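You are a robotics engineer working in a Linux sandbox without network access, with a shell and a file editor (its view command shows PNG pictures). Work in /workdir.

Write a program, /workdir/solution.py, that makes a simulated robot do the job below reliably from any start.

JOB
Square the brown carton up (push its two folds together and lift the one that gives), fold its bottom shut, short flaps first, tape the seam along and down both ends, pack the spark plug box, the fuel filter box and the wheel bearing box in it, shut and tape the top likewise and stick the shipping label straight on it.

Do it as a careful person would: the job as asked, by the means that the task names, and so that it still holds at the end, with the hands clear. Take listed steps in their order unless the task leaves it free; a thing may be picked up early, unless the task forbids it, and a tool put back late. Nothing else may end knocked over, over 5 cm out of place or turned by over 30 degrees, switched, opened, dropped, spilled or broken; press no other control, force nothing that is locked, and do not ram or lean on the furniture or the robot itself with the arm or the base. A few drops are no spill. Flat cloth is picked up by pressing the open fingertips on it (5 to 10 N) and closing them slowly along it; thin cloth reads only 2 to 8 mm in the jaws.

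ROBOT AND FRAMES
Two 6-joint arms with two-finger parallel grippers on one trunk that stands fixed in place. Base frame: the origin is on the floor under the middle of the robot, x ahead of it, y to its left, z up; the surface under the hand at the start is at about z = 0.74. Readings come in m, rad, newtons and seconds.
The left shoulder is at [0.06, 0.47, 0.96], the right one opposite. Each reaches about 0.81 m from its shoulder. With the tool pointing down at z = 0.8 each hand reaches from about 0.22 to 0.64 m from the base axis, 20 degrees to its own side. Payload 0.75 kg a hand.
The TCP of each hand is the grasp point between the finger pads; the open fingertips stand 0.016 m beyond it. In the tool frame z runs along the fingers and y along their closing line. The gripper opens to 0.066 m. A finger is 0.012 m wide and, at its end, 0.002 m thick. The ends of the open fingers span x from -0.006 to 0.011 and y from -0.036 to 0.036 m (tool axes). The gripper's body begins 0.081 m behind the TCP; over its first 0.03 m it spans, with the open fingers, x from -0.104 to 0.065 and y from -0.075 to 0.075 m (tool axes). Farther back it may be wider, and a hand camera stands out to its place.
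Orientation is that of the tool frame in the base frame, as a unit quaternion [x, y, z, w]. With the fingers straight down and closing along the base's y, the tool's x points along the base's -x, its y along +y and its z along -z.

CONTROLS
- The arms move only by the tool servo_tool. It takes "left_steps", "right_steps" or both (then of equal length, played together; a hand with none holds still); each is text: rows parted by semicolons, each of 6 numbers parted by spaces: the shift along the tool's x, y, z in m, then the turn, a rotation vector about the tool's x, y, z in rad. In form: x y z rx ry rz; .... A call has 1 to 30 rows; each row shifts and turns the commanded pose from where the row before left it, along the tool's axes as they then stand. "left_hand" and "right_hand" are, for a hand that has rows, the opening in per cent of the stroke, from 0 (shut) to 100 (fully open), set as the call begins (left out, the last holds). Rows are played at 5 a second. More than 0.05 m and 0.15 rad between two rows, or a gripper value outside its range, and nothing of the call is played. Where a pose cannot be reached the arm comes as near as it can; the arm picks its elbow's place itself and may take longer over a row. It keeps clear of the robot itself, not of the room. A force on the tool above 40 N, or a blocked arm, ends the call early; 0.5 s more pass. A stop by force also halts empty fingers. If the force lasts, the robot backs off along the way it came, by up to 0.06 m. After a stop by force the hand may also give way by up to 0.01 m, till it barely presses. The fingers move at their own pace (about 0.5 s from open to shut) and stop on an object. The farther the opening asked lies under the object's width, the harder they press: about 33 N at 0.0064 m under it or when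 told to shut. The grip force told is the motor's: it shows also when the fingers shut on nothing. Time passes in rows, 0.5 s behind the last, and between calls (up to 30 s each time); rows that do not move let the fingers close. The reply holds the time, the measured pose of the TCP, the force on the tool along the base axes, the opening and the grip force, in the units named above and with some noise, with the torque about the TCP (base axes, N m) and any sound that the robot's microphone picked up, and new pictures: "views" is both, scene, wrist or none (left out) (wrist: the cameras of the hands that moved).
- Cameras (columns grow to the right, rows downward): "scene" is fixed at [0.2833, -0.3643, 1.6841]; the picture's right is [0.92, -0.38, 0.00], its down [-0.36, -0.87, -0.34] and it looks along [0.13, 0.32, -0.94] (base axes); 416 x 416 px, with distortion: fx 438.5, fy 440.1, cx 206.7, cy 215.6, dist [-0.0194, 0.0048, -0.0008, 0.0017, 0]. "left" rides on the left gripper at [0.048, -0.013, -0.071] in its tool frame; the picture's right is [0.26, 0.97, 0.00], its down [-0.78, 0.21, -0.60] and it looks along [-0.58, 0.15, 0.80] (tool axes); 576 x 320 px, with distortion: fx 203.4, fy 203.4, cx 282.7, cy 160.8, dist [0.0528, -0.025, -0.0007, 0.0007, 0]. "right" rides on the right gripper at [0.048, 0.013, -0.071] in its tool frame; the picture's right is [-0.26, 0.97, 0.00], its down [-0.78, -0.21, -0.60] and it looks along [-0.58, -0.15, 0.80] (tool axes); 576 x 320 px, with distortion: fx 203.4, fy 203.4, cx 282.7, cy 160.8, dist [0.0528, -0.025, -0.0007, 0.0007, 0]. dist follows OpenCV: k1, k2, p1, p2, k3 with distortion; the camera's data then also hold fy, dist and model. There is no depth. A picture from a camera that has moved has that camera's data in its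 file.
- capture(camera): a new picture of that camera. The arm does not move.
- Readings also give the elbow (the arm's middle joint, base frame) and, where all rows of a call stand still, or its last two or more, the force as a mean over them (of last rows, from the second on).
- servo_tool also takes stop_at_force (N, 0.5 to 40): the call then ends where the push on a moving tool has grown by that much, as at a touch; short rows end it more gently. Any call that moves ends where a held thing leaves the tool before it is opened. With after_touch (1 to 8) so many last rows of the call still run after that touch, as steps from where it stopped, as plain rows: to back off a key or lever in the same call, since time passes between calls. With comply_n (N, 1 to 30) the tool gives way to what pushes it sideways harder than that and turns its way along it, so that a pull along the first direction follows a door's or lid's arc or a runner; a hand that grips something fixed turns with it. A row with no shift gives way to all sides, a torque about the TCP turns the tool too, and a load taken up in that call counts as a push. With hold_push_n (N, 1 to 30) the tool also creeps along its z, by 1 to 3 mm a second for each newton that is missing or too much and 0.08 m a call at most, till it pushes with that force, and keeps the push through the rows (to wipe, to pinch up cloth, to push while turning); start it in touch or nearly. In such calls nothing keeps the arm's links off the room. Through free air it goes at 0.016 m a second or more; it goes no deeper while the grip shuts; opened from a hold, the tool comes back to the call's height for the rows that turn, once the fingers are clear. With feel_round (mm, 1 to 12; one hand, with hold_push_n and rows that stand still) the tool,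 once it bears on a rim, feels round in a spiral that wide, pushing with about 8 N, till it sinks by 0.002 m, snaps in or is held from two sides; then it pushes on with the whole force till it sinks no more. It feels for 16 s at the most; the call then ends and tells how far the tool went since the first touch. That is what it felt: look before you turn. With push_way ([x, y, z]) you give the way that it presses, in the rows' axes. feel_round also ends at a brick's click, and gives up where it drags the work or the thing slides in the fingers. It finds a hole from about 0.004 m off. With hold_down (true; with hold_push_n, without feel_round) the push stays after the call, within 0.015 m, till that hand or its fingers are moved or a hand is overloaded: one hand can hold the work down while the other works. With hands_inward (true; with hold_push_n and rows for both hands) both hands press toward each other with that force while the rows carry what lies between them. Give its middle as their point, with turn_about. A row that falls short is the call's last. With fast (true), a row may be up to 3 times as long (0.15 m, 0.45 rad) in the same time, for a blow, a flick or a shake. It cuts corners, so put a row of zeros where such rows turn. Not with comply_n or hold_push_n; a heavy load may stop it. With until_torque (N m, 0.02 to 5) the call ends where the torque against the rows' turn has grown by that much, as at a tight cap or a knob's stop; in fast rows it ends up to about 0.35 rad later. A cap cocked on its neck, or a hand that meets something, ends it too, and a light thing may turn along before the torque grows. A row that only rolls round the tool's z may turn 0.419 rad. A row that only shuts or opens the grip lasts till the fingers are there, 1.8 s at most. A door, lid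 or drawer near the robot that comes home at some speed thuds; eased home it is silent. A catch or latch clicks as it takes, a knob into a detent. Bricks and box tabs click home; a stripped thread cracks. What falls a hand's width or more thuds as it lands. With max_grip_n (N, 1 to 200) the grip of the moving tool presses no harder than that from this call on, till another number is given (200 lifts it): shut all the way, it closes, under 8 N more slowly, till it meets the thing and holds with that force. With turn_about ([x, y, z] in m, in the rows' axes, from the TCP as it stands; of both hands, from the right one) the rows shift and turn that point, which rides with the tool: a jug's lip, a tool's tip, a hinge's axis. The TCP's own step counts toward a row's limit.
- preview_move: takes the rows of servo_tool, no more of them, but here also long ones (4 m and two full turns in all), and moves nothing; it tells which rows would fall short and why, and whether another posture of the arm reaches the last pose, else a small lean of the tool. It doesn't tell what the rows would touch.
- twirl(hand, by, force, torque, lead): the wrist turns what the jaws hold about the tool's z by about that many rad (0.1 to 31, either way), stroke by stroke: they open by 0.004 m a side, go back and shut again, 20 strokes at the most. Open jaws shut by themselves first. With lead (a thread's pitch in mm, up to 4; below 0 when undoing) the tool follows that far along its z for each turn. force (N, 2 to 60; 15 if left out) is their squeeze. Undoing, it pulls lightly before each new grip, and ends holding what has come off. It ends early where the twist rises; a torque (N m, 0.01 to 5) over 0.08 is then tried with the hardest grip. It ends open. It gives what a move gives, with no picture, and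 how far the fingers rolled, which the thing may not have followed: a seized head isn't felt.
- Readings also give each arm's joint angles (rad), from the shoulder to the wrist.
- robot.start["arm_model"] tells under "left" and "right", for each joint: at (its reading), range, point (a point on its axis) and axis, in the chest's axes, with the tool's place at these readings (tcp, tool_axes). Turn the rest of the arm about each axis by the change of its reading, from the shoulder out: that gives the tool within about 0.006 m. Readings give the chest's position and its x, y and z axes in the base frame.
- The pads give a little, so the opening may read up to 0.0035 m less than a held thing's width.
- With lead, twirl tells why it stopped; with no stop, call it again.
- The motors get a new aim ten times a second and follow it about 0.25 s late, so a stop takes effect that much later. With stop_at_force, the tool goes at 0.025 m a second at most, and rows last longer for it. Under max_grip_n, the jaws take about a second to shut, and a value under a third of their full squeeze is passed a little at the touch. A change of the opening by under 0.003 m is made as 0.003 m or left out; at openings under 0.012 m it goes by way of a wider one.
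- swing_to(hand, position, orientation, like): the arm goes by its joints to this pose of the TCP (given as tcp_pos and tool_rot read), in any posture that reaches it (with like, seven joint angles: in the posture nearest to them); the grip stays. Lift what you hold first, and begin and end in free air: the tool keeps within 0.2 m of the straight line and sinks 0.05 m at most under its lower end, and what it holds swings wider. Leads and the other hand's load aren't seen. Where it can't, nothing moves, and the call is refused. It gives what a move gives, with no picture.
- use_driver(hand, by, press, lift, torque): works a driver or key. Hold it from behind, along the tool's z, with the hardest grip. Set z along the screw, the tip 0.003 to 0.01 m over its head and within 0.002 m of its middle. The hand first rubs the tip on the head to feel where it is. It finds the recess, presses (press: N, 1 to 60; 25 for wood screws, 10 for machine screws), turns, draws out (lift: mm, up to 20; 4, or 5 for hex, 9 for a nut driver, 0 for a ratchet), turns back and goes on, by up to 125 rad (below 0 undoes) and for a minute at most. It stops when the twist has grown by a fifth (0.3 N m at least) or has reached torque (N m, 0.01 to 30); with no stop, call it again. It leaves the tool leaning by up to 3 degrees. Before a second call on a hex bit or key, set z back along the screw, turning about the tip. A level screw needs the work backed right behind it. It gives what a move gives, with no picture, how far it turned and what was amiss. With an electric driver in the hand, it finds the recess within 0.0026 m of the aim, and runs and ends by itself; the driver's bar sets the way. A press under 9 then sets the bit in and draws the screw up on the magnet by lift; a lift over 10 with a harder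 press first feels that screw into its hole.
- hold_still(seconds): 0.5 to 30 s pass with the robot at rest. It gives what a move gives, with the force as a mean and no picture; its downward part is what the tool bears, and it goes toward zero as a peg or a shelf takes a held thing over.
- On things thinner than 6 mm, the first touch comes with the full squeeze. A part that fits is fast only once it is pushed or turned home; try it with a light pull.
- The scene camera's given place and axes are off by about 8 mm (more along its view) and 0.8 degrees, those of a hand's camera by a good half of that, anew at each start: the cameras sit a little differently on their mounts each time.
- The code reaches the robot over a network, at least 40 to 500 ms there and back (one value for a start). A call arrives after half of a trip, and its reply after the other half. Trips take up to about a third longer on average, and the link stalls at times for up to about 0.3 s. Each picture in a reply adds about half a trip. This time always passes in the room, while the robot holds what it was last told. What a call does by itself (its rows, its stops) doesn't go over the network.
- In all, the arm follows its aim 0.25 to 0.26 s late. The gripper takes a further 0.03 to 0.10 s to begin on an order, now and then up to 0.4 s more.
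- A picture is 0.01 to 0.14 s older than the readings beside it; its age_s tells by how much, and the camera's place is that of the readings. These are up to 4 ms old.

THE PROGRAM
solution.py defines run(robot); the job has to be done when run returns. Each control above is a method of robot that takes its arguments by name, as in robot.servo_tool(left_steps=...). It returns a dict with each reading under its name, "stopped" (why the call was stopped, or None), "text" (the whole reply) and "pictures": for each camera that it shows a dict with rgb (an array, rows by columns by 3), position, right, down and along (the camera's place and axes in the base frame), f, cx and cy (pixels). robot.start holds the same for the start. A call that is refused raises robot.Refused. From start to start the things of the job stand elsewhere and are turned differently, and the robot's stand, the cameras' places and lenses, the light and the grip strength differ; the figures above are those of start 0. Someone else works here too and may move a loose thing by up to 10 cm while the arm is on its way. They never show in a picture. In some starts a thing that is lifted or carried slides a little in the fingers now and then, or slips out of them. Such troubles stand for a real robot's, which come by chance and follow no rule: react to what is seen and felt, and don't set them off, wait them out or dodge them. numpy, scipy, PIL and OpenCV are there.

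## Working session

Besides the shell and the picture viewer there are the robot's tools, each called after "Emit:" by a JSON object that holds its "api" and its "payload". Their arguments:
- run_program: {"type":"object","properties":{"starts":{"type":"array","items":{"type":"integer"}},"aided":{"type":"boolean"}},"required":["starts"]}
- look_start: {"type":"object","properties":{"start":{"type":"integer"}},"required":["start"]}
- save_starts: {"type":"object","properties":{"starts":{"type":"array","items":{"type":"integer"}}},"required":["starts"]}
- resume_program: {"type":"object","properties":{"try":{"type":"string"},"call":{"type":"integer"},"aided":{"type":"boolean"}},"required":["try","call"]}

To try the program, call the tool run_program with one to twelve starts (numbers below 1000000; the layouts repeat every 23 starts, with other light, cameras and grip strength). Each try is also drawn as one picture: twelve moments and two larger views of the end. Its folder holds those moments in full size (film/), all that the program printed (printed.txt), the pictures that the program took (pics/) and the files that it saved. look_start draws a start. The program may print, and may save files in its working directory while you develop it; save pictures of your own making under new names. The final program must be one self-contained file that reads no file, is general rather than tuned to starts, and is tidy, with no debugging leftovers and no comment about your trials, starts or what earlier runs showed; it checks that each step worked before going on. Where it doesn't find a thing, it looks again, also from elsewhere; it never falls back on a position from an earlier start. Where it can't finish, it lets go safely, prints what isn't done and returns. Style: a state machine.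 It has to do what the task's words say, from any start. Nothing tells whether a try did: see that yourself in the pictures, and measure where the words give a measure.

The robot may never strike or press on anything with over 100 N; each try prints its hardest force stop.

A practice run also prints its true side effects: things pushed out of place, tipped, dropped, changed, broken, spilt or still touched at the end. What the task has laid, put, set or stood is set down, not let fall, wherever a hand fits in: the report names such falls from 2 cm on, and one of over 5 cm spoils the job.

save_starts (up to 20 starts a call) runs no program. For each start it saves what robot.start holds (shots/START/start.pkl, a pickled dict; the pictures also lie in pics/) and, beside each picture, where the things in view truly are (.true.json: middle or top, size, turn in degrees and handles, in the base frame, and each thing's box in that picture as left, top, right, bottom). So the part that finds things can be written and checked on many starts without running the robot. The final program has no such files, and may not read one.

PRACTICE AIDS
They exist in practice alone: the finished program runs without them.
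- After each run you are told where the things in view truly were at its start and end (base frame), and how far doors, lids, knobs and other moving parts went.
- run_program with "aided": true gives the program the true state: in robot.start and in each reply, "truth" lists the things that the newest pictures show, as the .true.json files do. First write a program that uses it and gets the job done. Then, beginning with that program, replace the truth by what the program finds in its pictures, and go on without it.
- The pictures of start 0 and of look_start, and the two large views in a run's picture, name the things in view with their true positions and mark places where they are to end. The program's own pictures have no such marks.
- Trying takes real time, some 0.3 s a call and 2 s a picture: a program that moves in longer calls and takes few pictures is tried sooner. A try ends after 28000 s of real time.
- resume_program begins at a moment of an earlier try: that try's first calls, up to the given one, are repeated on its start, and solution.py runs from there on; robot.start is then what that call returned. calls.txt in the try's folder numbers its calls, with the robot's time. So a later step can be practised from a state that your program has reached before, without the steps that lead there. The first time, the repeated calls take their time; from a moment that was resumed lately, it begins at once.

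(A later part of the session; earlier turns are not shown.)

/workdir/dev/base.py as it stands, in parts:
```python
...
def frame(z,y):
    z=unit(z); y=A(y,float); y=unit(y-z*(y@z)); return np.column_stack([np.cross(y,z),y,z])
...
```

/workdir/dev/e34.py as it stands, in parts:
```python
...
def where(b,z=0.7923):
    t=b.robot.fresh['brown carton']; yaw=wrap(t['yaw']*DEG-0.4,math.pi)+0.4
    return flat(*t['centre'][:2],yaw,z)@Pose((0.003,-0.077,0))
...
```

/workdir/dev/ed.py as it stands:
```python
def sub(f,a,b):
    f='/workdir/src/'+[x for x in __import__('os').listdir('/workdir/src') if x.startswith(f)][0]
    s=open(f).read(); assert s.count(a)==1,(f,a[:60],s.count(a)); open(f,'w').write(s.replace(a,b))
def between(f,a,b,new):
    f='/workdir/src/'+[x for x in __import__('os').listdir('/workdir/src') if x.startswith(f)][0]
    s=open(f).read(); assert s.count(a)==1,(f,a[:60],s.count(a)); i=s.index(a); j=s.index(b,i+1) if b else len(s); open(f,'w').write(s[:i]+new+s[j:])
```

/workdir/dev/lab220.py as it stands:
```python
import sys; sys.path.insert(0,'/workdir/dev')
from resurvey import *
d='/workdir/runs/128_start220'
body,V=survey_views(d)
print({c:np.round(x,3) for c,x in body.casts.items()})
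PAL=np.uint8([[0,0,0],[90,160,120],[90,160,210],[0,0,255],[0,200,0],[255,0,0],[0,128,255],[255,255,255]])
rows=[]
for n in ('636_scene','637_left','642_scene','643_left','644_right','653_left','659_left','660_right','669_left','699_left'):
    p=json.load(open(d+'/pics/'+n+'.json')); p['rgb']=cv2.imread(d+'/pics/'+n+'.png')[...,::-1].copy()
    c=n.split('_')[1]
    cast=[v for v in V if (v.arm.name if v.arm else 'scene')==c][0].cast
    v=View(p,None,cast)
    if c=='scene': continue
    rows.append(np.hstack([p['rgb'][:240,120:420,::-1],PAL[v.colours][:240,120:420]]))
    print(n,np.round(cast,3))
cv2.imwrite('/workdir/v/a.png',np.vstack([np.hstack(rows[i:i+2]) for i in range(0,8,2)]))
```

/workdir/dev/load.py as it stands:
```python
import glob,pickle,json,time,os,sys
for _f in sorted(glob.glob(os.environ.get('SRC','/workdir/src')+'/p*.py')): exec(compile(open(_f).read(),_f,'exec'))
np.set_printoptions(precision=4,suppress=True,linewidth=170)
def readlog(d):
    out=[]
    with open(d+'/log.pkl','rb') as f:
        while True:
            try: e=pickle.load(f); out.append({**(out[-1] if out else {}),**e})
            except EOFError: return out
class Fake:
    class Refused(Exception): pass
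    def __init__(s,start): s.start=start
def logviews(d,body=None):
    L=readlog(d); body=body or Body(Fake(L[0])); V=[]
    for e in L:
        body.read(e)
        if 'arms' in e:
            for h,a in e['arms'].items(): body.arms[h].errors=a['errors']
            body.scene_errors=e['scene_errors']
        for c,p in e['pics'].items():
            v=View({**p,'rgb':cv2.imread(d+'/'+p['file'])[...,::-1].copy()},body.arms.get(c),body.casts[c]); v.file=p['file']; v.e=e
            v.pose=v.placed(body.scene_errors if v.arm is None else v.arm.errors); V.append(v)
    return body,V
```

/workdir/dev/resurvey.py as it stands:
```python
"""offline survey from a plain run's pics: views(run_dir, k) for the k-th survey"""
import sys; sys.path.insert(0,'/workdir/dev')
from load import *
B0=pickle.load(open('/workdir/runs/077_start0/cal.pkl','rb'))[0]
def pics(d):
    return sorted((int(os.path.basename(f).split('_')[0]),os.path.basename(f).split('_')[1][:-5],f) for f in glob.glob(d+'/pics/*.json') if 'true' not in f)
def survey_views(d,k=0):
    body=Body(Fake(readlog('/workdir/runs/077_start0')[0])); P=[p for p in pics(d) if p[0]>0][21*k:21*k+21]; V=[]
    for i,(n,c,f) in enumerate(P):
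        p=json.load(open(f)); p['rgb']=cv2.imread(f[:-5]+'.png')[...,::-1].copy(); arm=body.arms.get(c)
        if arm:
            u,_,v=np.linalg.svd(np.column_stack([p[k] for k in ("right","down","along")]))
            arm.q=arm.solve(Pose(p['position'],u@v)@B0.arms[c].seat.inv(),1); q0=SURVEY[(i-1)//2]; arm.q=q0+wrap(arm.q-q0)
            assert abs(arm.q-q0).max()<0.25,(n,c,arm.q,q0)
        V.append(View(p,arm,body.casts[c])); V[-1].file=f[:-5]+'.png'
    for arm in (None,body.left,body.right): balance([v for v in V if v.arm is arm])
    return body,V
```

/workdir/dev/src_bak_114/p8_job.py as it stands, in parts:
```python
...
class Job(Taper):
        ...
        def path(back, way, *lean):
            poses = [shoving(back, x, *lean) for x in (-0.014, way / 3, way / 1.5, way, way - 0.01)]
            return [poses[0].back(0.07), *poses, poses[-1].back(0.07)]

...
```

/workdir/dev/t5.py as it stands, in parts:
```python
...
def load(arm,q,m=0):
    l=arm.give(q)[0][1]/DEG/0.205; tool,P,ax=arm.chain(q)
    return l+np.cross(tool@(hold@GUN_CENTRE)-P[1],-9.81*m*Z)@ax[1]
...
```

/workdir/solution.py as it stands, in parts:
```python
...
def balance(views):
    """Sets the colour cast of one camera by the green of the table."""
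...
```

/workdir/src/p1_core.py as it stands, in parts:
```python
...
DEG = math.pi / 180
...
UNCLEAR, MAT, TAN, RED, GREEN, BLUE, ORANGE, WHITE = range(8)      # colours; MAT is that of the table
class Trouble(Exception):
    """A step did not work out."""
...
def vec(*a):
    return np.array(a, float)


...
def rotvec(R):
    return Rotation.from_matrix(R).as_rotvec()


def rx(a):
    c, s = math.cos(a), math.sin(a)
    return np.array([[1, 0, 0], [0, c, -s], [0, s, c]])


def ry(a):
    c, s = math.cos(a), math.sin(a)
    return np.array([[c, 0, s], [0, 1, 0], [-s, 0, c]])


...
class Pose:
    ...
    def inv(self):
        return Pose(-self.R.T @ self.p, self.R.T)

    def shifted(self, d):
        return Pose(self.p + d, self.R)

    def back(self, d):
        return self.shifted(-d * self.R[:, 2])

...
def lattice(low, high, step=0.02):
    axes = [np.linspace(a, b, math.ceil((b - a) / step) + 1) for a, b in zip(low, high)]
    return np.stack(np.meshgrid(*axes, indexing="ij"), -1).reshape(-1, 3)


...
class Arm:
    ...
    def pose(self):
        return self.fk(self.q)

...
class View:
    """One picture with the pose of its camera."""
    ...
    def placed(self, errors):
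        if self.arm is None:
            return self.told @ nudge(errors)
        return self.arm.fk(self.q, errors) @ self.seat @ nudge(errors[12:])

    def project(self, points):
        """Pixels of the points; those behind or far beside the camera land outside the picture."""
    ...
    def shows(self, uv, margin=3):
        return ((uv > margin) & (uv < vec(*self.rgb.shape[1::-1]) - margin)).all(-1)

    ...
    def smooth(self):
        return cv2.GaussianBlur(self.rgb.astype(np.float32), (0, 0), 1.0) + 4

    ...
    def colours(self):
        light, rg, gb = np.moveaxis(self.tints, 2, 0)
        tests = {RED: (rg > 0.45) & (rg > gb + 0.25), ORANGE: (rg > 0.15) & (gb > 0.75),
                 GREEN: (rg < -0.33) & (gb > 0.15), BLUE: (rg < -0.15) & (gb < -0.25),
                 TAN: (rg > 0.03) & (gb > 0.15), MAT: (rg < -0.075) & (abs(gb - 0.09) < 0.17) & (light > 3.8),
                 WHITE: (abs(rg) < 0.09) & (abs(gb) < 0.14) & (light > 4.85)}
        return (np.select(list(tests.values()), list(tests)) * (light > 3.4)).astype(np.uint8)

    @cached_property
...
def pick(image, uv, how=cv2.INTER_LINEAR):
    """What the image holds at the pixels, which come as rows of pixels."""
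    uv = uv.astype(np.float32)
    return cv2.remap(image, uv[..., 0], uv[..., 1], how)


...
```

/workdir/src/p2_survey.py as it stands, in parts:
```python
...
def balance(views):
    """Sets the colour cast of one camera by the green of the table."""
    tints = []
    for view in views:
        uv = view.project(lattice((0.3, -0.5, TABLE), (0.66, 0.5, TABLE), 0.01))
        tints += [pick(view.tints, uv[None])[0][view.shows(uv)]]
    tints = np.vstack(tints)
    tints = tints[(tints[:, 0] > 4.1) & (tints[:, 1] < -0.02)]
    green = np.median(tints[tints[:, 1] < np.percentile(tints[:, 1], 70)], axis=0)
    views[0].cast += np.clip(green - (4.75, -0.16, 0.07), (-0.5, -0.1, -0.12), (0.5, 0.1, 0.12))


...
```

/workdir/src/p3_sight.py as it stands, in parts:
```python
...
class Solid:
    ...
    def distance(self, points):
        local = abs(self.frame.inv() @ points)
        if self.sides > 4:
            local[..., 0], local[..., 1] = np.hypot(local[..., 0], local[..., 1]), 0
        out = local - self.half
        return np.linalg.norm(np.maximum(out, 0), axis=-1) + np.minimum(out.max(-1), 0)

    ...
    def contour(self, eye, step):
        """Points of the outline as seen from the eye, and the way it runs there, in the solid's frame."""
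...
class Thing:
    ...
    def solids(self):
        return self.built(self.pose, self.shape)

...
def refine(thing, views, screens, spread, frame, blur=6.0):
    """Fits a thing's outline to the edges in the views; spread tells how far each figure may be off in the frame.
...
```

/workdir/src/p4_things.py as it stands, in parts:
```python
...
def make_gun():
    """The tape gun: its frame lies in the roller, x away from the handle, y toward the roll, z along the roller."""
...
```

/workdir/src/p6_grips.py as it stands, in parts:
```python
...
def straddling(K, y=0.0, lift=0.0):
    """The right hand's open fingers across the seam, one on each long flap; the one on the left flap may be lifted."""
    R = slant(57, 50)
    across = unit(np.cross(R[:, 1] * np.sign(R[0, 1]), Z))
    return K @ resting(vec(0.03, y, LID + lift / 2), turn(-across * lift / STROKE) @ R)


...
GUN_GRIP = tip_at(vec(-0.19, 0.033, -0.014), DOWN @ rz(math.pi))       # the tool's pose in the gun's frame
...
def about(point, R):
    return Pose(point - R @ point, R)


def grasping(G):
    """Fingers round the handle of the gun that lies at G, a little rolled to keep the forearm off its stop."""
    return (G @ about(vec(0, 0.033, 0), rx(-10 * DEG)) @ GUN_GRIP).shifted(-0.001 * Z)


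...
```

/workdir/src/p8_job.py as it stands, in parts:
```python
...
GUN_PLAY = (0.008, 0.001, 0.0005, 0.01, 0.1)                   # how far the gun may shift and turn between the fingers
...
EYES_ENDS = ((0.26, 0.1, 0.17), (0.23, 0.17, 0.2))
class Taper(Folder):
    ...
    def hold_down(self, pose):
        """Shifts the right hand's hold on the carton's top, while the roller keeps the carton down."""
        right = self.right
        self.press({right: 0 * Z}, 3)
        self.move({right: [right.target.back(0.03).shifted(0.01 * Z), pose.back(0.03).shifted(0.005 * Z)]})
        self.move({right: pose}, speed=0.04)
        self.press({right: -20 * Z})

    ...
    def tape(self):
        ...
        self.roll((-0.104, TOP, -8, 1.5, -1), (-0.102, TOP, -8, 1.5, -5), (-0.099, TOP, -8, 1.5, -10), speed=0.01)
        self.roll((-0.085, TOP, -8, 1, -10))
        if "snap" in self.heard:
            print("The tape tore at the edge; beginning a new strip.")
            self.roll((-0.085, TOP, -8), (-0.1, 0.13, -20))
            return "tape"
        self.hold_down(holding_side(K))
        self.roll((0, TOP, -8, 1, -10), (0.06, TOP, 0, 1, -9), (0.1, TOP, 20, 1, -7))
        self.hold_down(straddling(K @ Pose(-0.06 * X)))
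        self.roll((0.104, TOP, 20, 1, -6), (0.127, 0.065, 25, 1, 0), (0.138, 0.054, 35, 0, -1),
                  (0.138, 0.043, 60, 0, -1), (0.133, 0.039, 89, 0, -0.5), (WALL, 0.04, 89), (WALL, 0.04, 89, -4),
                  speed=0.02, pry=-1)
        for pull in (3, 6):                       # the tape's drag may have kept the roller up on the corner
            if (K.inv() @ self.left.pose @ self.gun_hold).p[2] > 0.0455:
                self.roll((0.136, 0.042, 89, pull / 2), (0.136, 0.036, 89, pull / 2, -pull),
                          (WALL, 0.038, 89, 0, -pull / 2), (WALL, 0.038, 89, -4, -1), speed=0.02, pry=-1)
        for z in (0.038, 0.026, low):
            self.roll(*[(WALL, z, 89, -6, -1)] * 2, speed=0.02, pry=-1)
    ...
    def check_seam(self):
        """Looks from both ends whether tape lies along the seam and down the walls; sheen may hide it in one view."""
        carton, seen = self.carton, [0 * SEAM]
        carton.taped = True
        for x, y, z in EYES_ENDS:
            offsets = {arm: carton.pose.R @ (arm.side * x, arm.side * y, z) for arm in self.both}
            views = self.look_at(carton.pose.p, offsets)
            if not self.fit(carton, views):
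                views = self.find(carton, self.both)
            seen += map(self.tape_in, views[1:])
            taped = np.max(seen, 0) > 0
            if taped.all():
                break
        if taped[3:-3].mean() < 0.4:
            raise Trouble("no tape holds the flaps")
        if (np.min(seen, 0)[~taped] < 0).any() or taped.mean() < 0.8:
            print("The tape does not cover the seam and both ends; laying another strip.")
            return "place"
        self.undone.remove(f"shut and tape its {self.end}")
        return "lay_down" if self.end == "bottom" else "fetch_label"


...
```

```bash
cd /workdir; cat > dev/pivot2.py <<'E'
import sys; sys.path.insert(0,'/workdir/dev')
from load import *
R=pickle.load(open('/workdir/dev/pivot.pkl','rb'))
def mk(r):
    p=json.load(open(r[2][:-4]+'.json')); p['rgb']=cv2.imread(r[2])[...,::-1].copy()
    v=View(p,None,r[3]); v.pose=Pose(r[4],r[5]); return v
def gauge(gun,v,hold,spread,blur=12.):
    gun.pose=hold; s=refine(gun,[v],[],spread,Pose().back(-0.01),blur); return gun.pose,s
def desc(h):
    d=Pose(-0.01*Z)@h@GUN_GRIP@Pose(0.01*Z); return '%5.1f %5.1f %5.1f mm piv %5.1f'%(*(1000*d.p),rotvec(d.R)[1]/DEG)
gun=make_gun(); hold=None
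if __name__=='__main__':
  for r in R:
    v=mk(r)
    if r[1]=='pick':
        h,s=gauge(gun,v,GUN_GRIP.inv()@about(vec(0,0.033,0),rx(10*DEG)) if 0 else grasping(Pose()).inv(),(0.004, 0.002, 0.004, 0.03, 0.002, 0.01))
        if s[0]>0.4 : hold=(about(0.01*Z,ry(-4.5*DEG))@GUN_GRIP.inv()).shifted(h@GUN_GRIP.p)
        continue
    if hold is None: continue
    h,s=gauge(gun,v,hold,GUN_PLAY,20.)
    line='%s %-4s %s sh %.2f/%3d'%(r[0],r[1],desc(h),*s)
    alts=[(gauge(gun,v,about(0.01*Z,ry(a*DEG))@hold,GUN_PLAY,20.),a) for a in (-15,-30,15)]
    (h2,s2),a=max(alts,key=lambda t:t[0][1][0])
    print(line,'| alt %3d %s sh %.2f/%3d'%(a,desc(h2),*s2),'<<<' if s2[0]>s[0]+0.05 else '')
    hold=h
E
python3 dev/pivot2.py > v/pivot.txt; awk 'NR%5==0 || /<<</ || /219/ || /221/' v/pivot.txt
```

```text
127_start201/235 aim    1.0   0.0  -1.6 mm piv  -4.1 sh 0.59/ 34 | alt  15   1.2   0.1  -1.7 mm piv  -3.8 sh 0.65/ 31 <<<
127_start201/278 back   1.8  -0.2  -1.6 mm piv  -3.0 sh 0.20/ 25 | alt  15   7.8  -0.2  -1.7 mm piv   4.3 sh 0.36/ 22 <<<
127_start201/522 aim   -0.9  -0.3  -2.5 mm piv  -4.9 sh 0.34/ 29 | alt -15  -1.3  -0.2  -2.5 mm piv  -5.4 sh 0.44/ 36 <<<
127_start201/559 back  -0.8  -1.7  -2.4 mm piv  -4.8 sh 0.22/ 27 | alt  15   1.8  -1.6  -2.3 mm piv  -0.4 sh 0.39/ 31 <<<
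127_start202/195 aim    1.9   0.1  -0.7 mm piv  -4.2 sh 0.49/ 37 | alt  15   2.1  -0.0  -0.8 mm piv  -4.0 sh 0.61/ 44 <<<
127_start202/241 back   3.0   0.5  -0.7 mm piv  -3.8 sh 0.24/ 17 | alt -15  -1.7  -1.6  -0.7 mm piv  -2.7 sh 0.33/ 12 <<<
127_start202/495 aim    1.8  -0.1  -0.7 mm piv  -1.9 sh 0.31/ 29 | alt  15   3.3  -0.4  -0.8 mm piv   0.5 sh 0.52/ 27 <<<
127_start203/212 aim    2.2  -0.8   1.7 mm piv  -1.2 sh 0.44/ 32 | alt  15   3.1  -0.4   1.6 mm piv   0.7 sh 0.52/ 27 <<<
127_start203/254 back   4.4  -1.7   1.7 mm piv   1.6 sh 0.41/ 29 | alt  15   8.6  -0.3   1.4 mm piv   5.6 sh 0.31/ 26 
127_start203/537 aim   -0.1  -1.1   0.7 mm piv  -3.0 sh 0.14/ 22 | alt  15   3.1  -0.7   0.6 mm piv   1.5 sh 0.30/ 20 <<<
127_start204/284 back   7.7  -0.8   0.9 mm piv   2.9 sh 0.45/ 47 | alt  15  10.7   0.2   0.8 mm piv   6.9 sh 0.51/ 41 <<<
127_start204/554 aim    0.6   1.0  -0.7 mm piv  -7.7 sh 0.40/ 35 | alt -30  -1.1   1.4  -0.8 mm piv -11.6 sh 0.49/ 67 <<<
127_start204/595 back   2.8  -0.5  -0.7 mm piv  -6.4 sh 0.41/ 29 | alt -15   2.7  -0.4  -0.6 mm piv  -6.6 sh 0.48/ 27 <<<
127_start205/290 back  17.6  -0.9  -2.2 mm piv   0.9 sh 0.30/ 27 | alt -15   5.8  -1.5  -1.3 mm piv  -3.2 sh 0.75/ 12 <<<
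127_start205/540 aim    0.8  -1.3  -1.0 mm piv  -2.9 sh 0.19/ 21 | alt  15   2.2  -1.3  -2.0 mm piv   0.2 sh 0.40/ 25 <<<
127_start205/580 back   6.8  -1.8  -1.0 mm piv   1.0 sh 0.36/ 28 | alt -15   3.9  -1.8  -0.9 mm piv  -3.3 sh 0.33/ 15 
127_start206/235 aim    0.8  -1.6  -0.3 mm piv  -4.2 sh 0.47/ 34 | alt  15   0.8  -1.6  -0.5 mm piv  -3.8 sh 0.53/ 34 <<<
127_start206/278 back   1.5  -3.1  -0.2 mm piv  -3.8 sh 0.45/ 33 | alt  15   6.5  -1.4  -0.4 mm piv   4.0 sh 0.57/ 23 <<<
127_start207/232 aim    1.4  -1.8  -0.1 mm piv  -5.7 sh 0.58/ 38 | alt -15   1.2  -1.9  -0.1 mm piv  -6.1 sh 0.62/ 37 
127_start207/275 back   3.8  -2.9  -0.1 mm piv  -4.0 sh 0.16/ 25 | alt  15 -10.6  -2.3  -0.2 mm piv  -0.5 sh 0.55/ 33 <<<
127_start208/68 aim    2.9  -3.3  -0.0 mm piv  -2.6 sh 0.00/ 50 | alt -30   0.7  -3.3   1.8 mm piv -33.9 sh 0.07/ 44 <<<
127_start208/127 aim    0.2  -3.3  -0.1 mm piv  -1.2 sh 0.00/ 51 | alt -15  -6.7  -3.1   0.8 mm piv -20.2 sh 0.13/ 69 <<<
127_start208/380 back   7.2  -2.5  -0.2 mm piv  -4.9 sh 0.14/ 22 | alt  15   9.0  -1.7  -0.7 mm piv  -0.9 sh 0.35/ 26 <<<
127_start208/617 aim    1.4   0.5  -0.2 mm piv  -4.0 sh 0.34/ 35 | alt -15  -0.2   0.6  -0.2 mm piv  -6.1 sh 0.48/ 29 <<<
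127_start208/656 back   3.7  -0.8  -0.1 mm piv  -1.6 sh 0.30/ 23 | alt  15   6.9   0.8  -0.3 mm piv   2.4 sh 0.40/ 25 <<<
127_start209/196 aim    4.1  -0.8   0.2 mm piv  -6.8 sh 0.60/ 25 | alt  15  -1.8  -0.8   0.1 mm piv  -5.7 sh 0.74/ 23 <<<
127_start209/239 back   5.7  -2.7   0.2 mm piv  -5.9 sh 0.40/ 15 | alt  15  -9.6  -1.8  -0.1 mm piv  -2.9 sh 0.56/ 27 <<<
127_start210/260 back  -0.5  -1.3   0.1 mm piv  -2.1 sh 0.23/ 13 | alt  15   3.8  -0.5   0.2 mm piv   4.1 sh 0.56/ 34 <<<
127_start210/521 aim   -3.1   0.2  -0.0 mm piv  -4.2 sh 0.46/ 26 | alt  15  -0.5   0.6   0.2 mm piv  -0.5 sh 0.61/ 28 <<<
127_start210/559 back  -2.0  -0.8   0.2 mm piv  -3.7 sh 0.37/ 19 | alt -30 -10.8   0.6  -0.8 mm piv -18.2 sh 0.54/ 28 <<<
127_start211/267 back   1.9  -1.6   0.3 mm piv  -2.2 sh 0.07/ 14 | alt  15  -1.9  -0.4   0.2 mm piv  11.3 sh 0.20/ 20 <<<
127_start211/520 aim    6.9  -1.5   0.4 mm piv  -6.2 sh 0.47/ 36 | alt -15   6.9  -1.6   0.5 mm piv  -6.4 sh 0.46/ 37 
128_start212/242 aim   -1.2  -1.1   0.3 mm piv  -4.6 sh 0.38/ 32 | alt -15  -1.4  -1.1   0.4 mm piv  -4.8 sh 0.44/ 32 <<<
128_start212/283 back   0.4  -2.1   0.5 mm piv  -3.8 sh 0.15/ 27 | alt  15   5.2  -0.7   0.6 mm piv   4.7 sh 0.43/ 35 <<<
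128_start212/566 back  -0.4  -1.9   0.5 mm piv  -6.8 sh 0.33/ 30 | alt  15   5.8   0.0   0.9 mm piv   2.2 sh 0.45/ 49 <<<
128_start214/247 aim   -1.8   0.2   1.2 mm piv  -4.0 sh 0.51/ 35 | alt  15  -1.7   0.2   1.2 mm piv  -3.8 sh 0.56/ 36 
128_start214/290 back  -0.4  -1.2   1.4 mm piv  -2.7 sh 0.33/ 24 | alt  15   2.6  -0.2   1.5 mm piv   1.3 sh 0.43/ 28 <<<
128_start215/267 back   4.4  -2.0  -0.2 mm piv  -3.2 sh 0.43/ 28 | alt -15   4.3  -2.1  -0.1 mm piv  -3.4 sh 0.43/ 30 
128_start215/570 back   7.1  -2.0   0.1 mm piv  -3.7 sh 0.49/ 49 | alt -15   7.0  -1.9   0.2 mm piv  -3.9 sh 0.57/ 47 <<<
128_start216/238 back   2.6  -2.9   0.3 mm piv  -4.5 sh 0.38/ 16 | alt  15   1.1  -1.3   0.0 mm piv   1.8 sh 0.55/ 20 <<<
128_start216/506 aim    2.0  -1.0   0.1 mm piv  -3.0 sh 0.37/ 35 | alt  15   3.0  -0.8   0.0 mm piv  -1.5 sh 0.41/ 32 
128_start217/196 aim    0.2   1.7  -0.8 mm piv  -6.7 sh 0.55/ 22 | alt -15   0.2   1.6  -0.7 mm piv  -6.9 sh 0.60/ 25 <<<
128_start217/240 back   3.4  -0.1  -0.6 mm piv  -3.2 sh 0.24/ 25 | alt  15   8.0   1.5  -0.8 mm piv   3.1 sh 0.42/ 31 <<<
128_start217/529 back   0.8  -0.5   0.6 mm piv  -2.5 sh 0.30/ 20 | alt  15 -12.0  -0.1   0.6 mm piv   0.6 sh 0.55/ 31 <<<
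128_start218/191 aim    0.2   1.0   2.7 mm piv  -4.2 sh 0.50/ 38 | alt  15   1.5   1.0   2.6 mm piv  -2.4 sh 0.61/ 33 <<<
128_start218/493 aim    1.3   0.8   1.2 mm piv  -3.6 sh 0.41/ 29 | alt -15   0.9   0.9   1.3 mm piv  -4.2 sh 0.50/ 30 <<<
128_start219/262 aim   -1.9  -0.3   0.1 mm piv  -4.3 sh 0.41/ 32 | alt -15  -1.8   0.1   0.2 mm piv  -4.5 sh 0.54/ 28 <<<
128_start219/306 back  -0.3   0.1   0.1 mm piv  -3.6 sh 0.17/ 12 | alt -15  -1.6   0.1   0.1 mm piv  -5.7 sh 0.17/ 12 
128_start219/576 aim   12.5  -0.7   0.3 mm piv  -2.1 sh 0.44/ 25 | alt  15  -3.8  -0.5   0.2 mm piv  -0.5 sh 0.62/ 21 <<<
128_start219/592 back  13.6   0.2  -0.3 mm piv   0.8 sh 0.33/  3 | alt -15  21.3   0.1   0.4 mm piv  -2.1 sh 0.18/ 11 
128_start219/683 aim   -1.9  -1.5   1.1 mm piv  -2.6 sh 0.10/ 30 | alt  15   2.4  -0.7   1.2 mm piv   4.3 sh 0.52/ 25 <<<
128_start219/723 back   0.4  -0.2   1.1 mm piv  -3.2 sh 0.06/ 16 | alt  15  10.7  -0.5   1.6 mm piv  12.1 sh 0.30/ 23 <<<
128_start221/209 aim    6.6   0.5  -0.3 mm piv  -6.3 sh 0.58/ 53 | alt -15   4.8   0.7  -0.3 mm piv  -6.2 sh 0.52/ 50 
128_start221/250 back   6.8  -0.7  -0.6 mm piv  -4.0 sh 0.61/ 31 | alt -15   6.5  -0.7  -0.6 mm piv  -4.8 sh 0.61/ 31 
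128_start221/511 aim    9.6   1.5  -2.3 mm piv  11.4 sh 0.38/ 26 | alt  15   9.7   1.5  -2.3 mm piv  11.6 sh 0.36/ 25 
128_start221/551 back  23.6   1.0  -4.8 mm piv  27.8 sh 0.50/ 20 | alt  15  25.7   0.8  -5.2 mm piv  30.2 sh 0.50/ 18 
128_start222/235 aim    0.4   0.2   0.9 mm piv  -5.2 sh 0.42/ 40 | alt  15   3.0   0.7   0.7 mm piv  -1.1 sh 0.51/ 35 <<<
128_start222/278 back   1.7  -0.7   0.9 mm piv  -4.6 sh 0.17/ 18 | alt  15   9.3  -0.3   0.8 mm piv   7.3 sh 0.32/ 25 <<<
128_start222/580 back   9.4  -0.4   1.0 mm piv   7.0 sh 0.38/ 26 | alt  15  11.3   0.0   0.9 mm piv  10.8 sh 0.45/ 22 <<<
128_start231/496 aim    3.8  -0.2   2.6 mm piv  -1.3 sh 0.56/ 27 | alt  15   4.3  -0.2   2.4 mm piv  -0.3 sh 0.40/ 25 
```

```bash
cd /workdir; cat > dev/pivot3.py <<'E'
import sys; sys.path.insert(0,'/workdir/dev')
from pivot2 import *
PAL=np.uint8([[0,0,0],[90,160,120],[90,160,210],[0,0,255],[0,200,0],[255,0,0],[0,128,255],[255,255,255]])
def draw(im,v,hold,col):
    gun.pose=hold
    for s in gun.solids[:3]:
        pts,_=s.contour(v.pose.p,0.002); uv=v.project(s.frame@pts)
        for u in uv[v.shows(uv,0)]: cv2.circle(im,(int(u[0]),int(u[1])),1,col,-1)
def piv(a,dx=0): return (about(0.01*Z,ry(a*DEG))@GUN_GRIP.inv()).shifted(dx*X)
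if __name__=='__main__':
  rows=[]
  for name,angs in (('128_start219/683',(-4,)),('128_start219/576',(10,20)),('128_start219/592',(25,35)),('128_start221/511',(10,20)),('128_start221/551',(25,35)),('128_start222/580',(-4,7))):
    r=[r for r in R if r[0]==name][0]; v=mk(r)
    im=(255*(v.rgb[...,::-1]/255.)**0.6).astype(np.uint8).copy()
    for a,c in zip(angs,((0,255,0),(255,255,0))): draw(im,v,piv(a),c)
    cv2.putText(im,name+str(angs),(150,310),0,0.5,(0,255,255),1)
    rows.append(np.vstack([im[:,140:420],PAL[v.colours][:,140:420]]))
  cv2.imwrite('/workdir/v/a.png',np.hstack(rows))
E
python3 dev/pivot3.py
```

```text
(no output)
```

View /workdir/v/a.png

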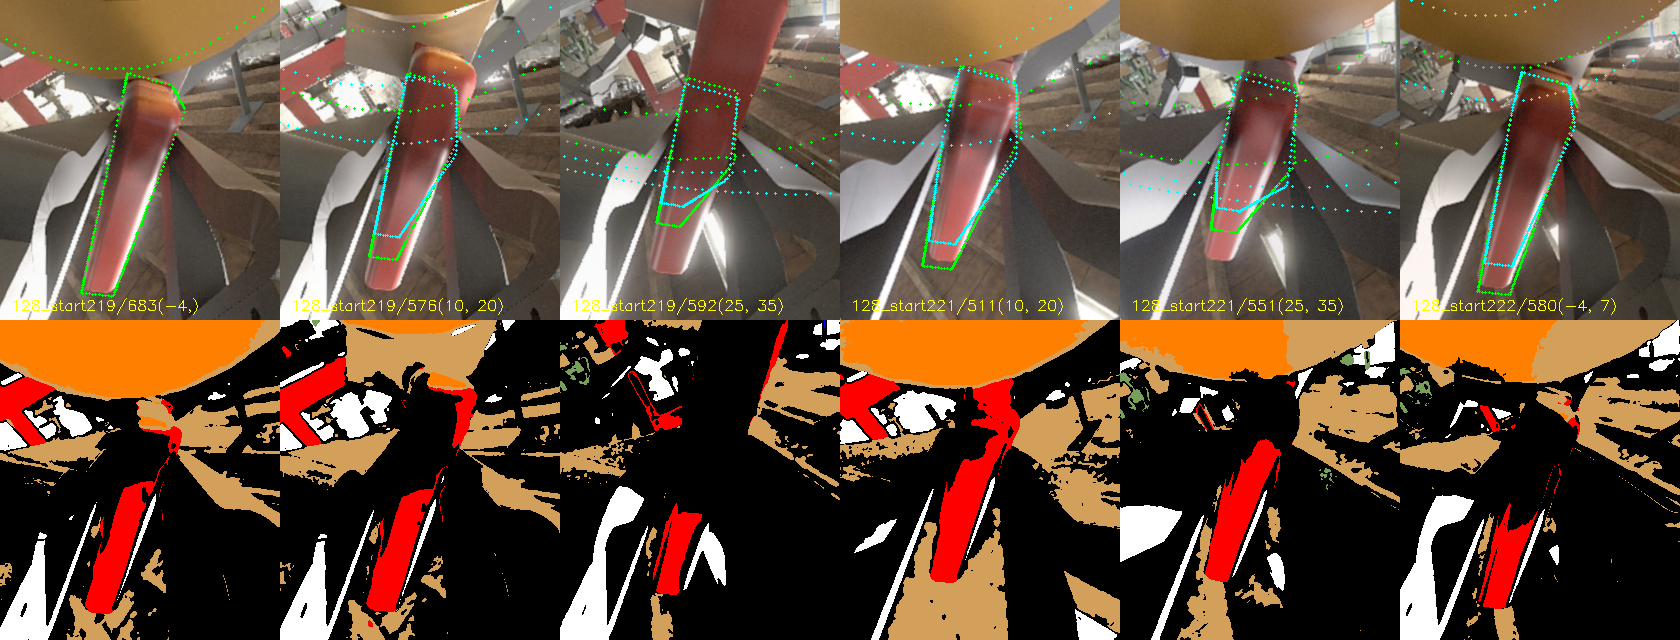

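```bash
cd /workdir; cat > dev/pivot4.py <<'E'
import sys; sys.path.insert(0,'/workdir/dev')
from pivot3 import *
out=[]; hold=None
for r in R:
    v=mk(r)
    if r[1]=='pick':
        h,s=gauge(gun,v,grasping(Pose()).inv(),(0.004, 0.002, 0.004, 0.03, 0.002, 0.01))
        if s[0]>0.4 : hold=(about(0.01*Z,ry(-4.5*DEG))@GUN_GRIP.inv()).shifted(h@GUN_GRIP.p)
        continue
    if hold is None or '208/68' in r[0] or '208/127' in r[0]: continue
    roll=gun.fixed[2].placed(hold)
    pts=roll.frame@lattice(-roll.half*(1,1,-1),roll.half,0.002); pts=pts[roll.distance(pts)<1e-6]
    uv=v.project(pts); uv=uv[v.shows(uv)]
    c=pick(v.colours,uv[None],cv2.INTER_NEAREST)[0]
    out.append((np.mean(c==ORANGE),np.mean(c==TAN),np.mean(c==RED),np.mean(c==UNCLEAR),len(c),r[0],r[1]))
for o in sorted(out)[:22]: print('%.2f tan %.2f red %.2f unclear %.2f n %d %s %s'%o)
print(np.percentile([o[0] for o in out],[25,50,75]))
ims=[]
for o in sorted(out)[:12]:
    r=[r for r in R if r[0]==o[5]][0]; v=mk(r)
    im=(255*(v.rgb[...,::-1]/255.)**0.6).astype(np.uint8)[:,130:430].copy(); cv2.putText(im,o[5][4:]+' %.2f'%o[0],(10,310),0,0.5,(0,255,255),1); ims.append(cv2.resize(im,None,fx=0.8,fy=0.8))
cv2.imwrite('/workdir/v/a.png',np.vstack([np.hstack(ims[:6]),np.hstack(ims[6:])]))
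E
python3 dev/pivot4.py
```

```text
0.00 tan 0.05 red 0.06 unclear 0.79 n 146 128_start219/592 back
0.00 tan 0.26 red 0.03 unclear 0.60 n 108 127_start211/563 back
0.01 tan 0.29 red 0.06 unclear 0.57 n 171 127_start205/290 back
0.02 tan 0.29 red 0.10 unclear 0.51 n 171 127_start205/247 aim
0.03 tan 0.39 red 0.01 unclear 0.50 n 108 127_start211/520 aim
0.06 tan 0.51 red 0.02 unclear 0.37 n 146 128_start219/576 aim
0.10 tan 0.28 red 0.03 unclear 0.57 n 79 128_start221/250 back
0.12 tan 0.44 red 0.03 unclear 0.32 n 78 128_start215/570 back
0.12 tan 0.37 red 0.03 unclear 0.41 n 126 128_start231/537 back
0.14 tan 0.42 red 0.06 unclear 0.32 n 79 128_start221/209 aim
0.17 tan 0.35 red 0.01 unclear 0.41 n 228 127_start208/380 back
0.20 tan 0.16 red 0.01 unclear 0.56 n 129 128_start220/591 back
0.24 tan 0.44 red 0.00 unclear 0.28 n 108 127_start211/267 back
0.27 tan 0.24 red 0.06 unclear 0.41 n 228 127_start208/338 aim
0.28 tan 0.37 red 0.01 unclear 0.27 n 208 127_start204/595 back
0.28 tan 0.37 red 0.00 unclear 0.29 n 334 128_start213/584 back
0.29 tan 0.36 red 0.00 unclear 0.31 n 126 128_start231/242 back
0.31 tan 0.22 red 0.00 unclear 0.41 n 190 127_start209/239 back
0.31 tan 0.42 red 0.00 unclear 0.20 n 235 127_start207/275 back
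0.34 tan 0.40 red 0.01 unclear 0.21 n 200 127_start204/284 back
0.35 tan 0.34 red 0.00 unclear 0.27 n 193 127_start209/545 back
0.36 tan 0.40 red 0.00 unclear 0.20 n 235 127_start207/575 back
[0.3706 0.55   0.7302]
```

View /workdir/v/a.png

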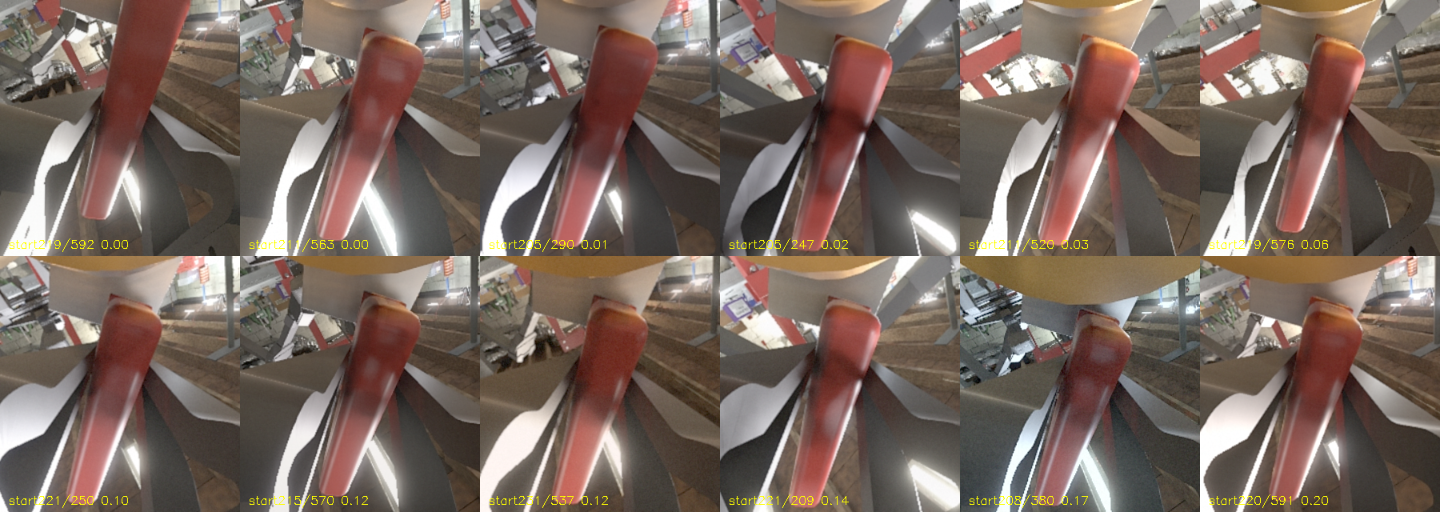

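```bash
cd /workdir; cp -r src dev/src_bak_128; cp solution.py dev/solution_128.py; cat > dev/casts2.py <<'E'
import sys; sys.path.insert(0,'/workdir/dev')
from resurvey import *
for d in sorted(glob.glob('/workdir/runs/12[78]_start*')):
    if d[-3:] not in ('201','207','208','213','218','220','222','231','204'): continue
    body,V=survey_views(d); out=[]
    for arm in (None,body.left,body.right):
        vs=[v for v in V if v.arm is arm]; c=[vs[0].cast.copy()]
        for _ in range(3): balance(vs); c.append(vs[0].cast.copy())
        out.append(' '.join('%.3f/%.3f'%tuple(x[1:]) for x in (c[0],c[1],c[3])))
    print(d[-3:],' | '.join(out))
E
python3 dev/casts2.py; grep -n "colours" src/p2* | head; grep -n "casts" src/p*
```

```text
201 0.048/0.022 0.050/0.022 0.050/0.022 | 0.099/0.054 0.102/0.052 0.102/0.052 | 0.063/0.031 0.067/0.030 0.068/0.030
204 0.009/0.018 0.011/0.017 0.011/0.017 | 0.013/0.031 0.013/0.032 0.013/0.032 | 0.038/0.026 0.040/0.026 0.041/0.026
207 -0.013/-0.016 -0.014/-0.016 -0.014/-0.016 | 0.088/0.044 0.092/0.042 0.092/0.042 | 0.030/-0.007 0.036/-0.006 0.036/-0.007
208 -0.040/-0.068 -0.043/-0.068 -0.043/-0.068 | -0.091/-0.080 -0.098/-0.078 -0.099/-0.078 | 0.003/-0.036 0.003/-0.036 0.003/-0.036
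213 0.069/0.070 0.073/0.068 0.073/0.068 | 0.067/0.063 0.070/0.061 0.070/0.061 | 0.092/0.076 0.097/0.073 0.097/0.073
218 0.070/0.096 0.074/0.096 0.074/0.096 | 0.029/0.088 0.032/0.087 0.032/0.087 | 0.035/0.078 0.039/0.078 0.040/0.077
220 0.073/0.071 0.076/0.070 0.076/0.070 | 0.100/0.062 0.106/0.060 0.106/0.060 | 0.100/0.072 0.107/0.070 0.107/0.070
222 0.033/0.055 0.035/0.054 0.035/0.054 | 0.082/0.091 0.084/0.089 0.084/0.089 | 0.025/0.068 0.027/0.068 0.027/0.068
231 0.100/0.120 0.123/0.144 0.125/0.144 | 0.100/0.112 0.120/0.109 0.122/0.108 | 0.047/0.111 0.051/0.111 0.052/0.110
40:    keep = (pick(view.colours, beside, cv2.INTER_NEAREST) == (TAN, TAN, MAT, MAT)).all(1)
121:    tan = sum(plan.warp(v, v.colours == TAN, BOARD_TOP) for v in views)
122:    table = sum(plan.warp(v, v.colours == MAT, BOARD_TOP) for v in views)
src/p1_core.py:377:        self.casts = {camera: np.zeros(3) for camera in ("scene", "left", "right")}
src/p1_core.py:410:        view = View(picture, self.arms.get(camera), self.casts[camera])
```

```bash
cd /workdir/dev; PYTHONPATH=/workdir/dev python3 - <<'E'
from ed import *
sub('p1','''        return (np.select(list(tests.values()), list(tests)) * (light > 3.4)).astype(np.uint8)
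''','''        colours = np.select(list(tests.values()), list(tests)) * (light > 3.4)
        return np.where(self.smooth.min(2) > 215, WHITE, colours).astype(np.uint8)      # glare has lost its cast
''')
sub('p2','''(-0.5, -0.1, -0.12), (0.5, 0.1, 0.12))''','''(-0.6, -0.16, -0.2), (0.6, 0.16, 0.2))''')
sub('p8','''        self.hold_down(straddling(K @ Pose(-0.06 * X)))
''','''        self.carton.taped = True
        self.hold_down(straddling(K @ Pose(-0.06 * X)))
''')
sub('p8','''        carton.taped = True
        for x, y, z in EYES_ENDS:
''','''        if not carton.taped:
            raise Trouble("no strip was laid along the seam")
        for x, y, z in EYES_ENDS:
''')
E
cd ..; grep -n "taped" src/p*; python3 dev/lab220.py >/dev/null; cat > dev/glare.py <<'E'
import sys; sys.path.insert(0,'/workdir/dev')
from resurvey import *
def old(v):
    light, rg, gb = np.moveaxis(v.tints, 2, 0)
    tests = {RED: (rg > 0.45) & (rg > gb + 0.25), ORANGE: (rg > 0.15) & (gb > 0.75),
             GREEN: (rg < -0.33) & (gb > 0.15), BLUE: (rg < -0.15) & (gb < -0.25),
             TAN: (rg > 0.03) & (gb > 0.15), MAT: (rg < -0.075) & (abs(gb - 0.09) < 0.17) & (light > 3.8),
             WHITE: (abs(rg) < 0.09) & (abs(gb) < 0.14) & (light > 4.85)}
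    return (np.select(list(tests.values()), list(tests)) * (light > 3.4)).astype(np.uint8)
for d in sorted(glob.glob('/workdir/runs/12[78]_start*')):
    body,V=survey_views(d); ch=np.zeros(8); tot=np.zeros(8)
    for n,c,f in pics(d)[::3]:
        p=json.load(open(f)); p['rgb']=cv2.imread(f[:-5]+'.png')[...,::-1].copy(); v=View(p,None,body.casts[c]); o=old(v)
        ch+=np.bincount(o[o!=v.colours],minlength=8); tot+=np.bincount(o.ravel(),minlength=8)
    print(d[-3:],'changed %% of unclear %.2f mat %.2f tan %.2f'%tuple(100*(ch/tot)[:3]))
E
python3 dev/glare.py
```

```text
src/p4_things.py:18:    taped = False                                # whether tape holds the upper flaps
src/p4_things.py:28:        return (0.02, 0.02, 0, 0, 0, 0.1, 0.02) + (0 if self.taped else 0.2,) * 4
src/p7_carton.py:212:        """Tips the carton, whose bottom is taped, away from the robot, so that its top points toward it."""
src/p7_carton.py:314:        Where the carton has been packed they are only creased, so that the hands can take it to where it is taped.
src/p7_carton.py:333:        carton.shape[[LEFT, RIGHT]] = (90 if carton.taped else 40) * DEG
src/p8_job.py:112:        self.carton.taped = True
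src/p8_job.py:174:        if not carton.taped:
src/p8_job.py:182:            taped = np.max(seen, 0) > 0
src/p8_job.py:183:            if taped.all():
src/p8_job.py:185:        if taped[3:-3].mean() < 0.4:
src/p8_job.py:187:        if (np.min(seen, 0)[~taped] < 0).any() or taped.mean() < 0.8:
200 changed % of unclear 0.00 mat 0.01 tan 0.00
201 changed % of unclear 0.00 mat 0.03 tan 0.00
202 changed % of unclear 0.00 mat 0.02 tan 0.00
203 changed % of unclear 0.01 mat 0.00 tan 0.00
204 changed % of unclear 0.00 mat 0.00 tan 0.00
205 changed % of unclear 0.00 mat 0.01 tan 0.00
206 changed % of unclear 0.00 mat 0.01 tan 0.00
207 changed % of unclear 0.01 mat 0.19 tan 0.00
208 changed % of unclear 0.03 mat 0.01 tan 0.00
209 changed % of unclear 0.00 mat 0.05 tan 0.00
210 changed % of unclear 0.00 mat 0.01 tan 0.00
211 changed % of unclear 0.01 mat 0.09 tan 0.00
212 changed % of unclear 0.01 mat 0.02 tan 0.00
213 changed % of unclear 0.00 mat 0.33 tan 0.00
214 changed % of unclear 0.02 mat 0.01 tan 0.00
215 changed % of unclear 0.00 mat 0.00 tan 0.00
216 changed % of unclear 0.04 mat 0.04 tan 0.00
217 changed % of unclear 0.01 mat 0.01 tan 0.00
218 changed % of unclear 0.00 mat 0.00 tan 0.00
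219 changed % of unclear 0.00 mat 0.14 tan 0.00
220 changed % of unclear 0.01 mat 7.16 tan 0.00
221 changed % of unclear 0.02 mat 0.01 tan 0.00
222 changed % of unclear 0.00 mat 0.06 tan 0.00
231 changed % of unclear 0.29 mat 0.49 tan 0.00
```

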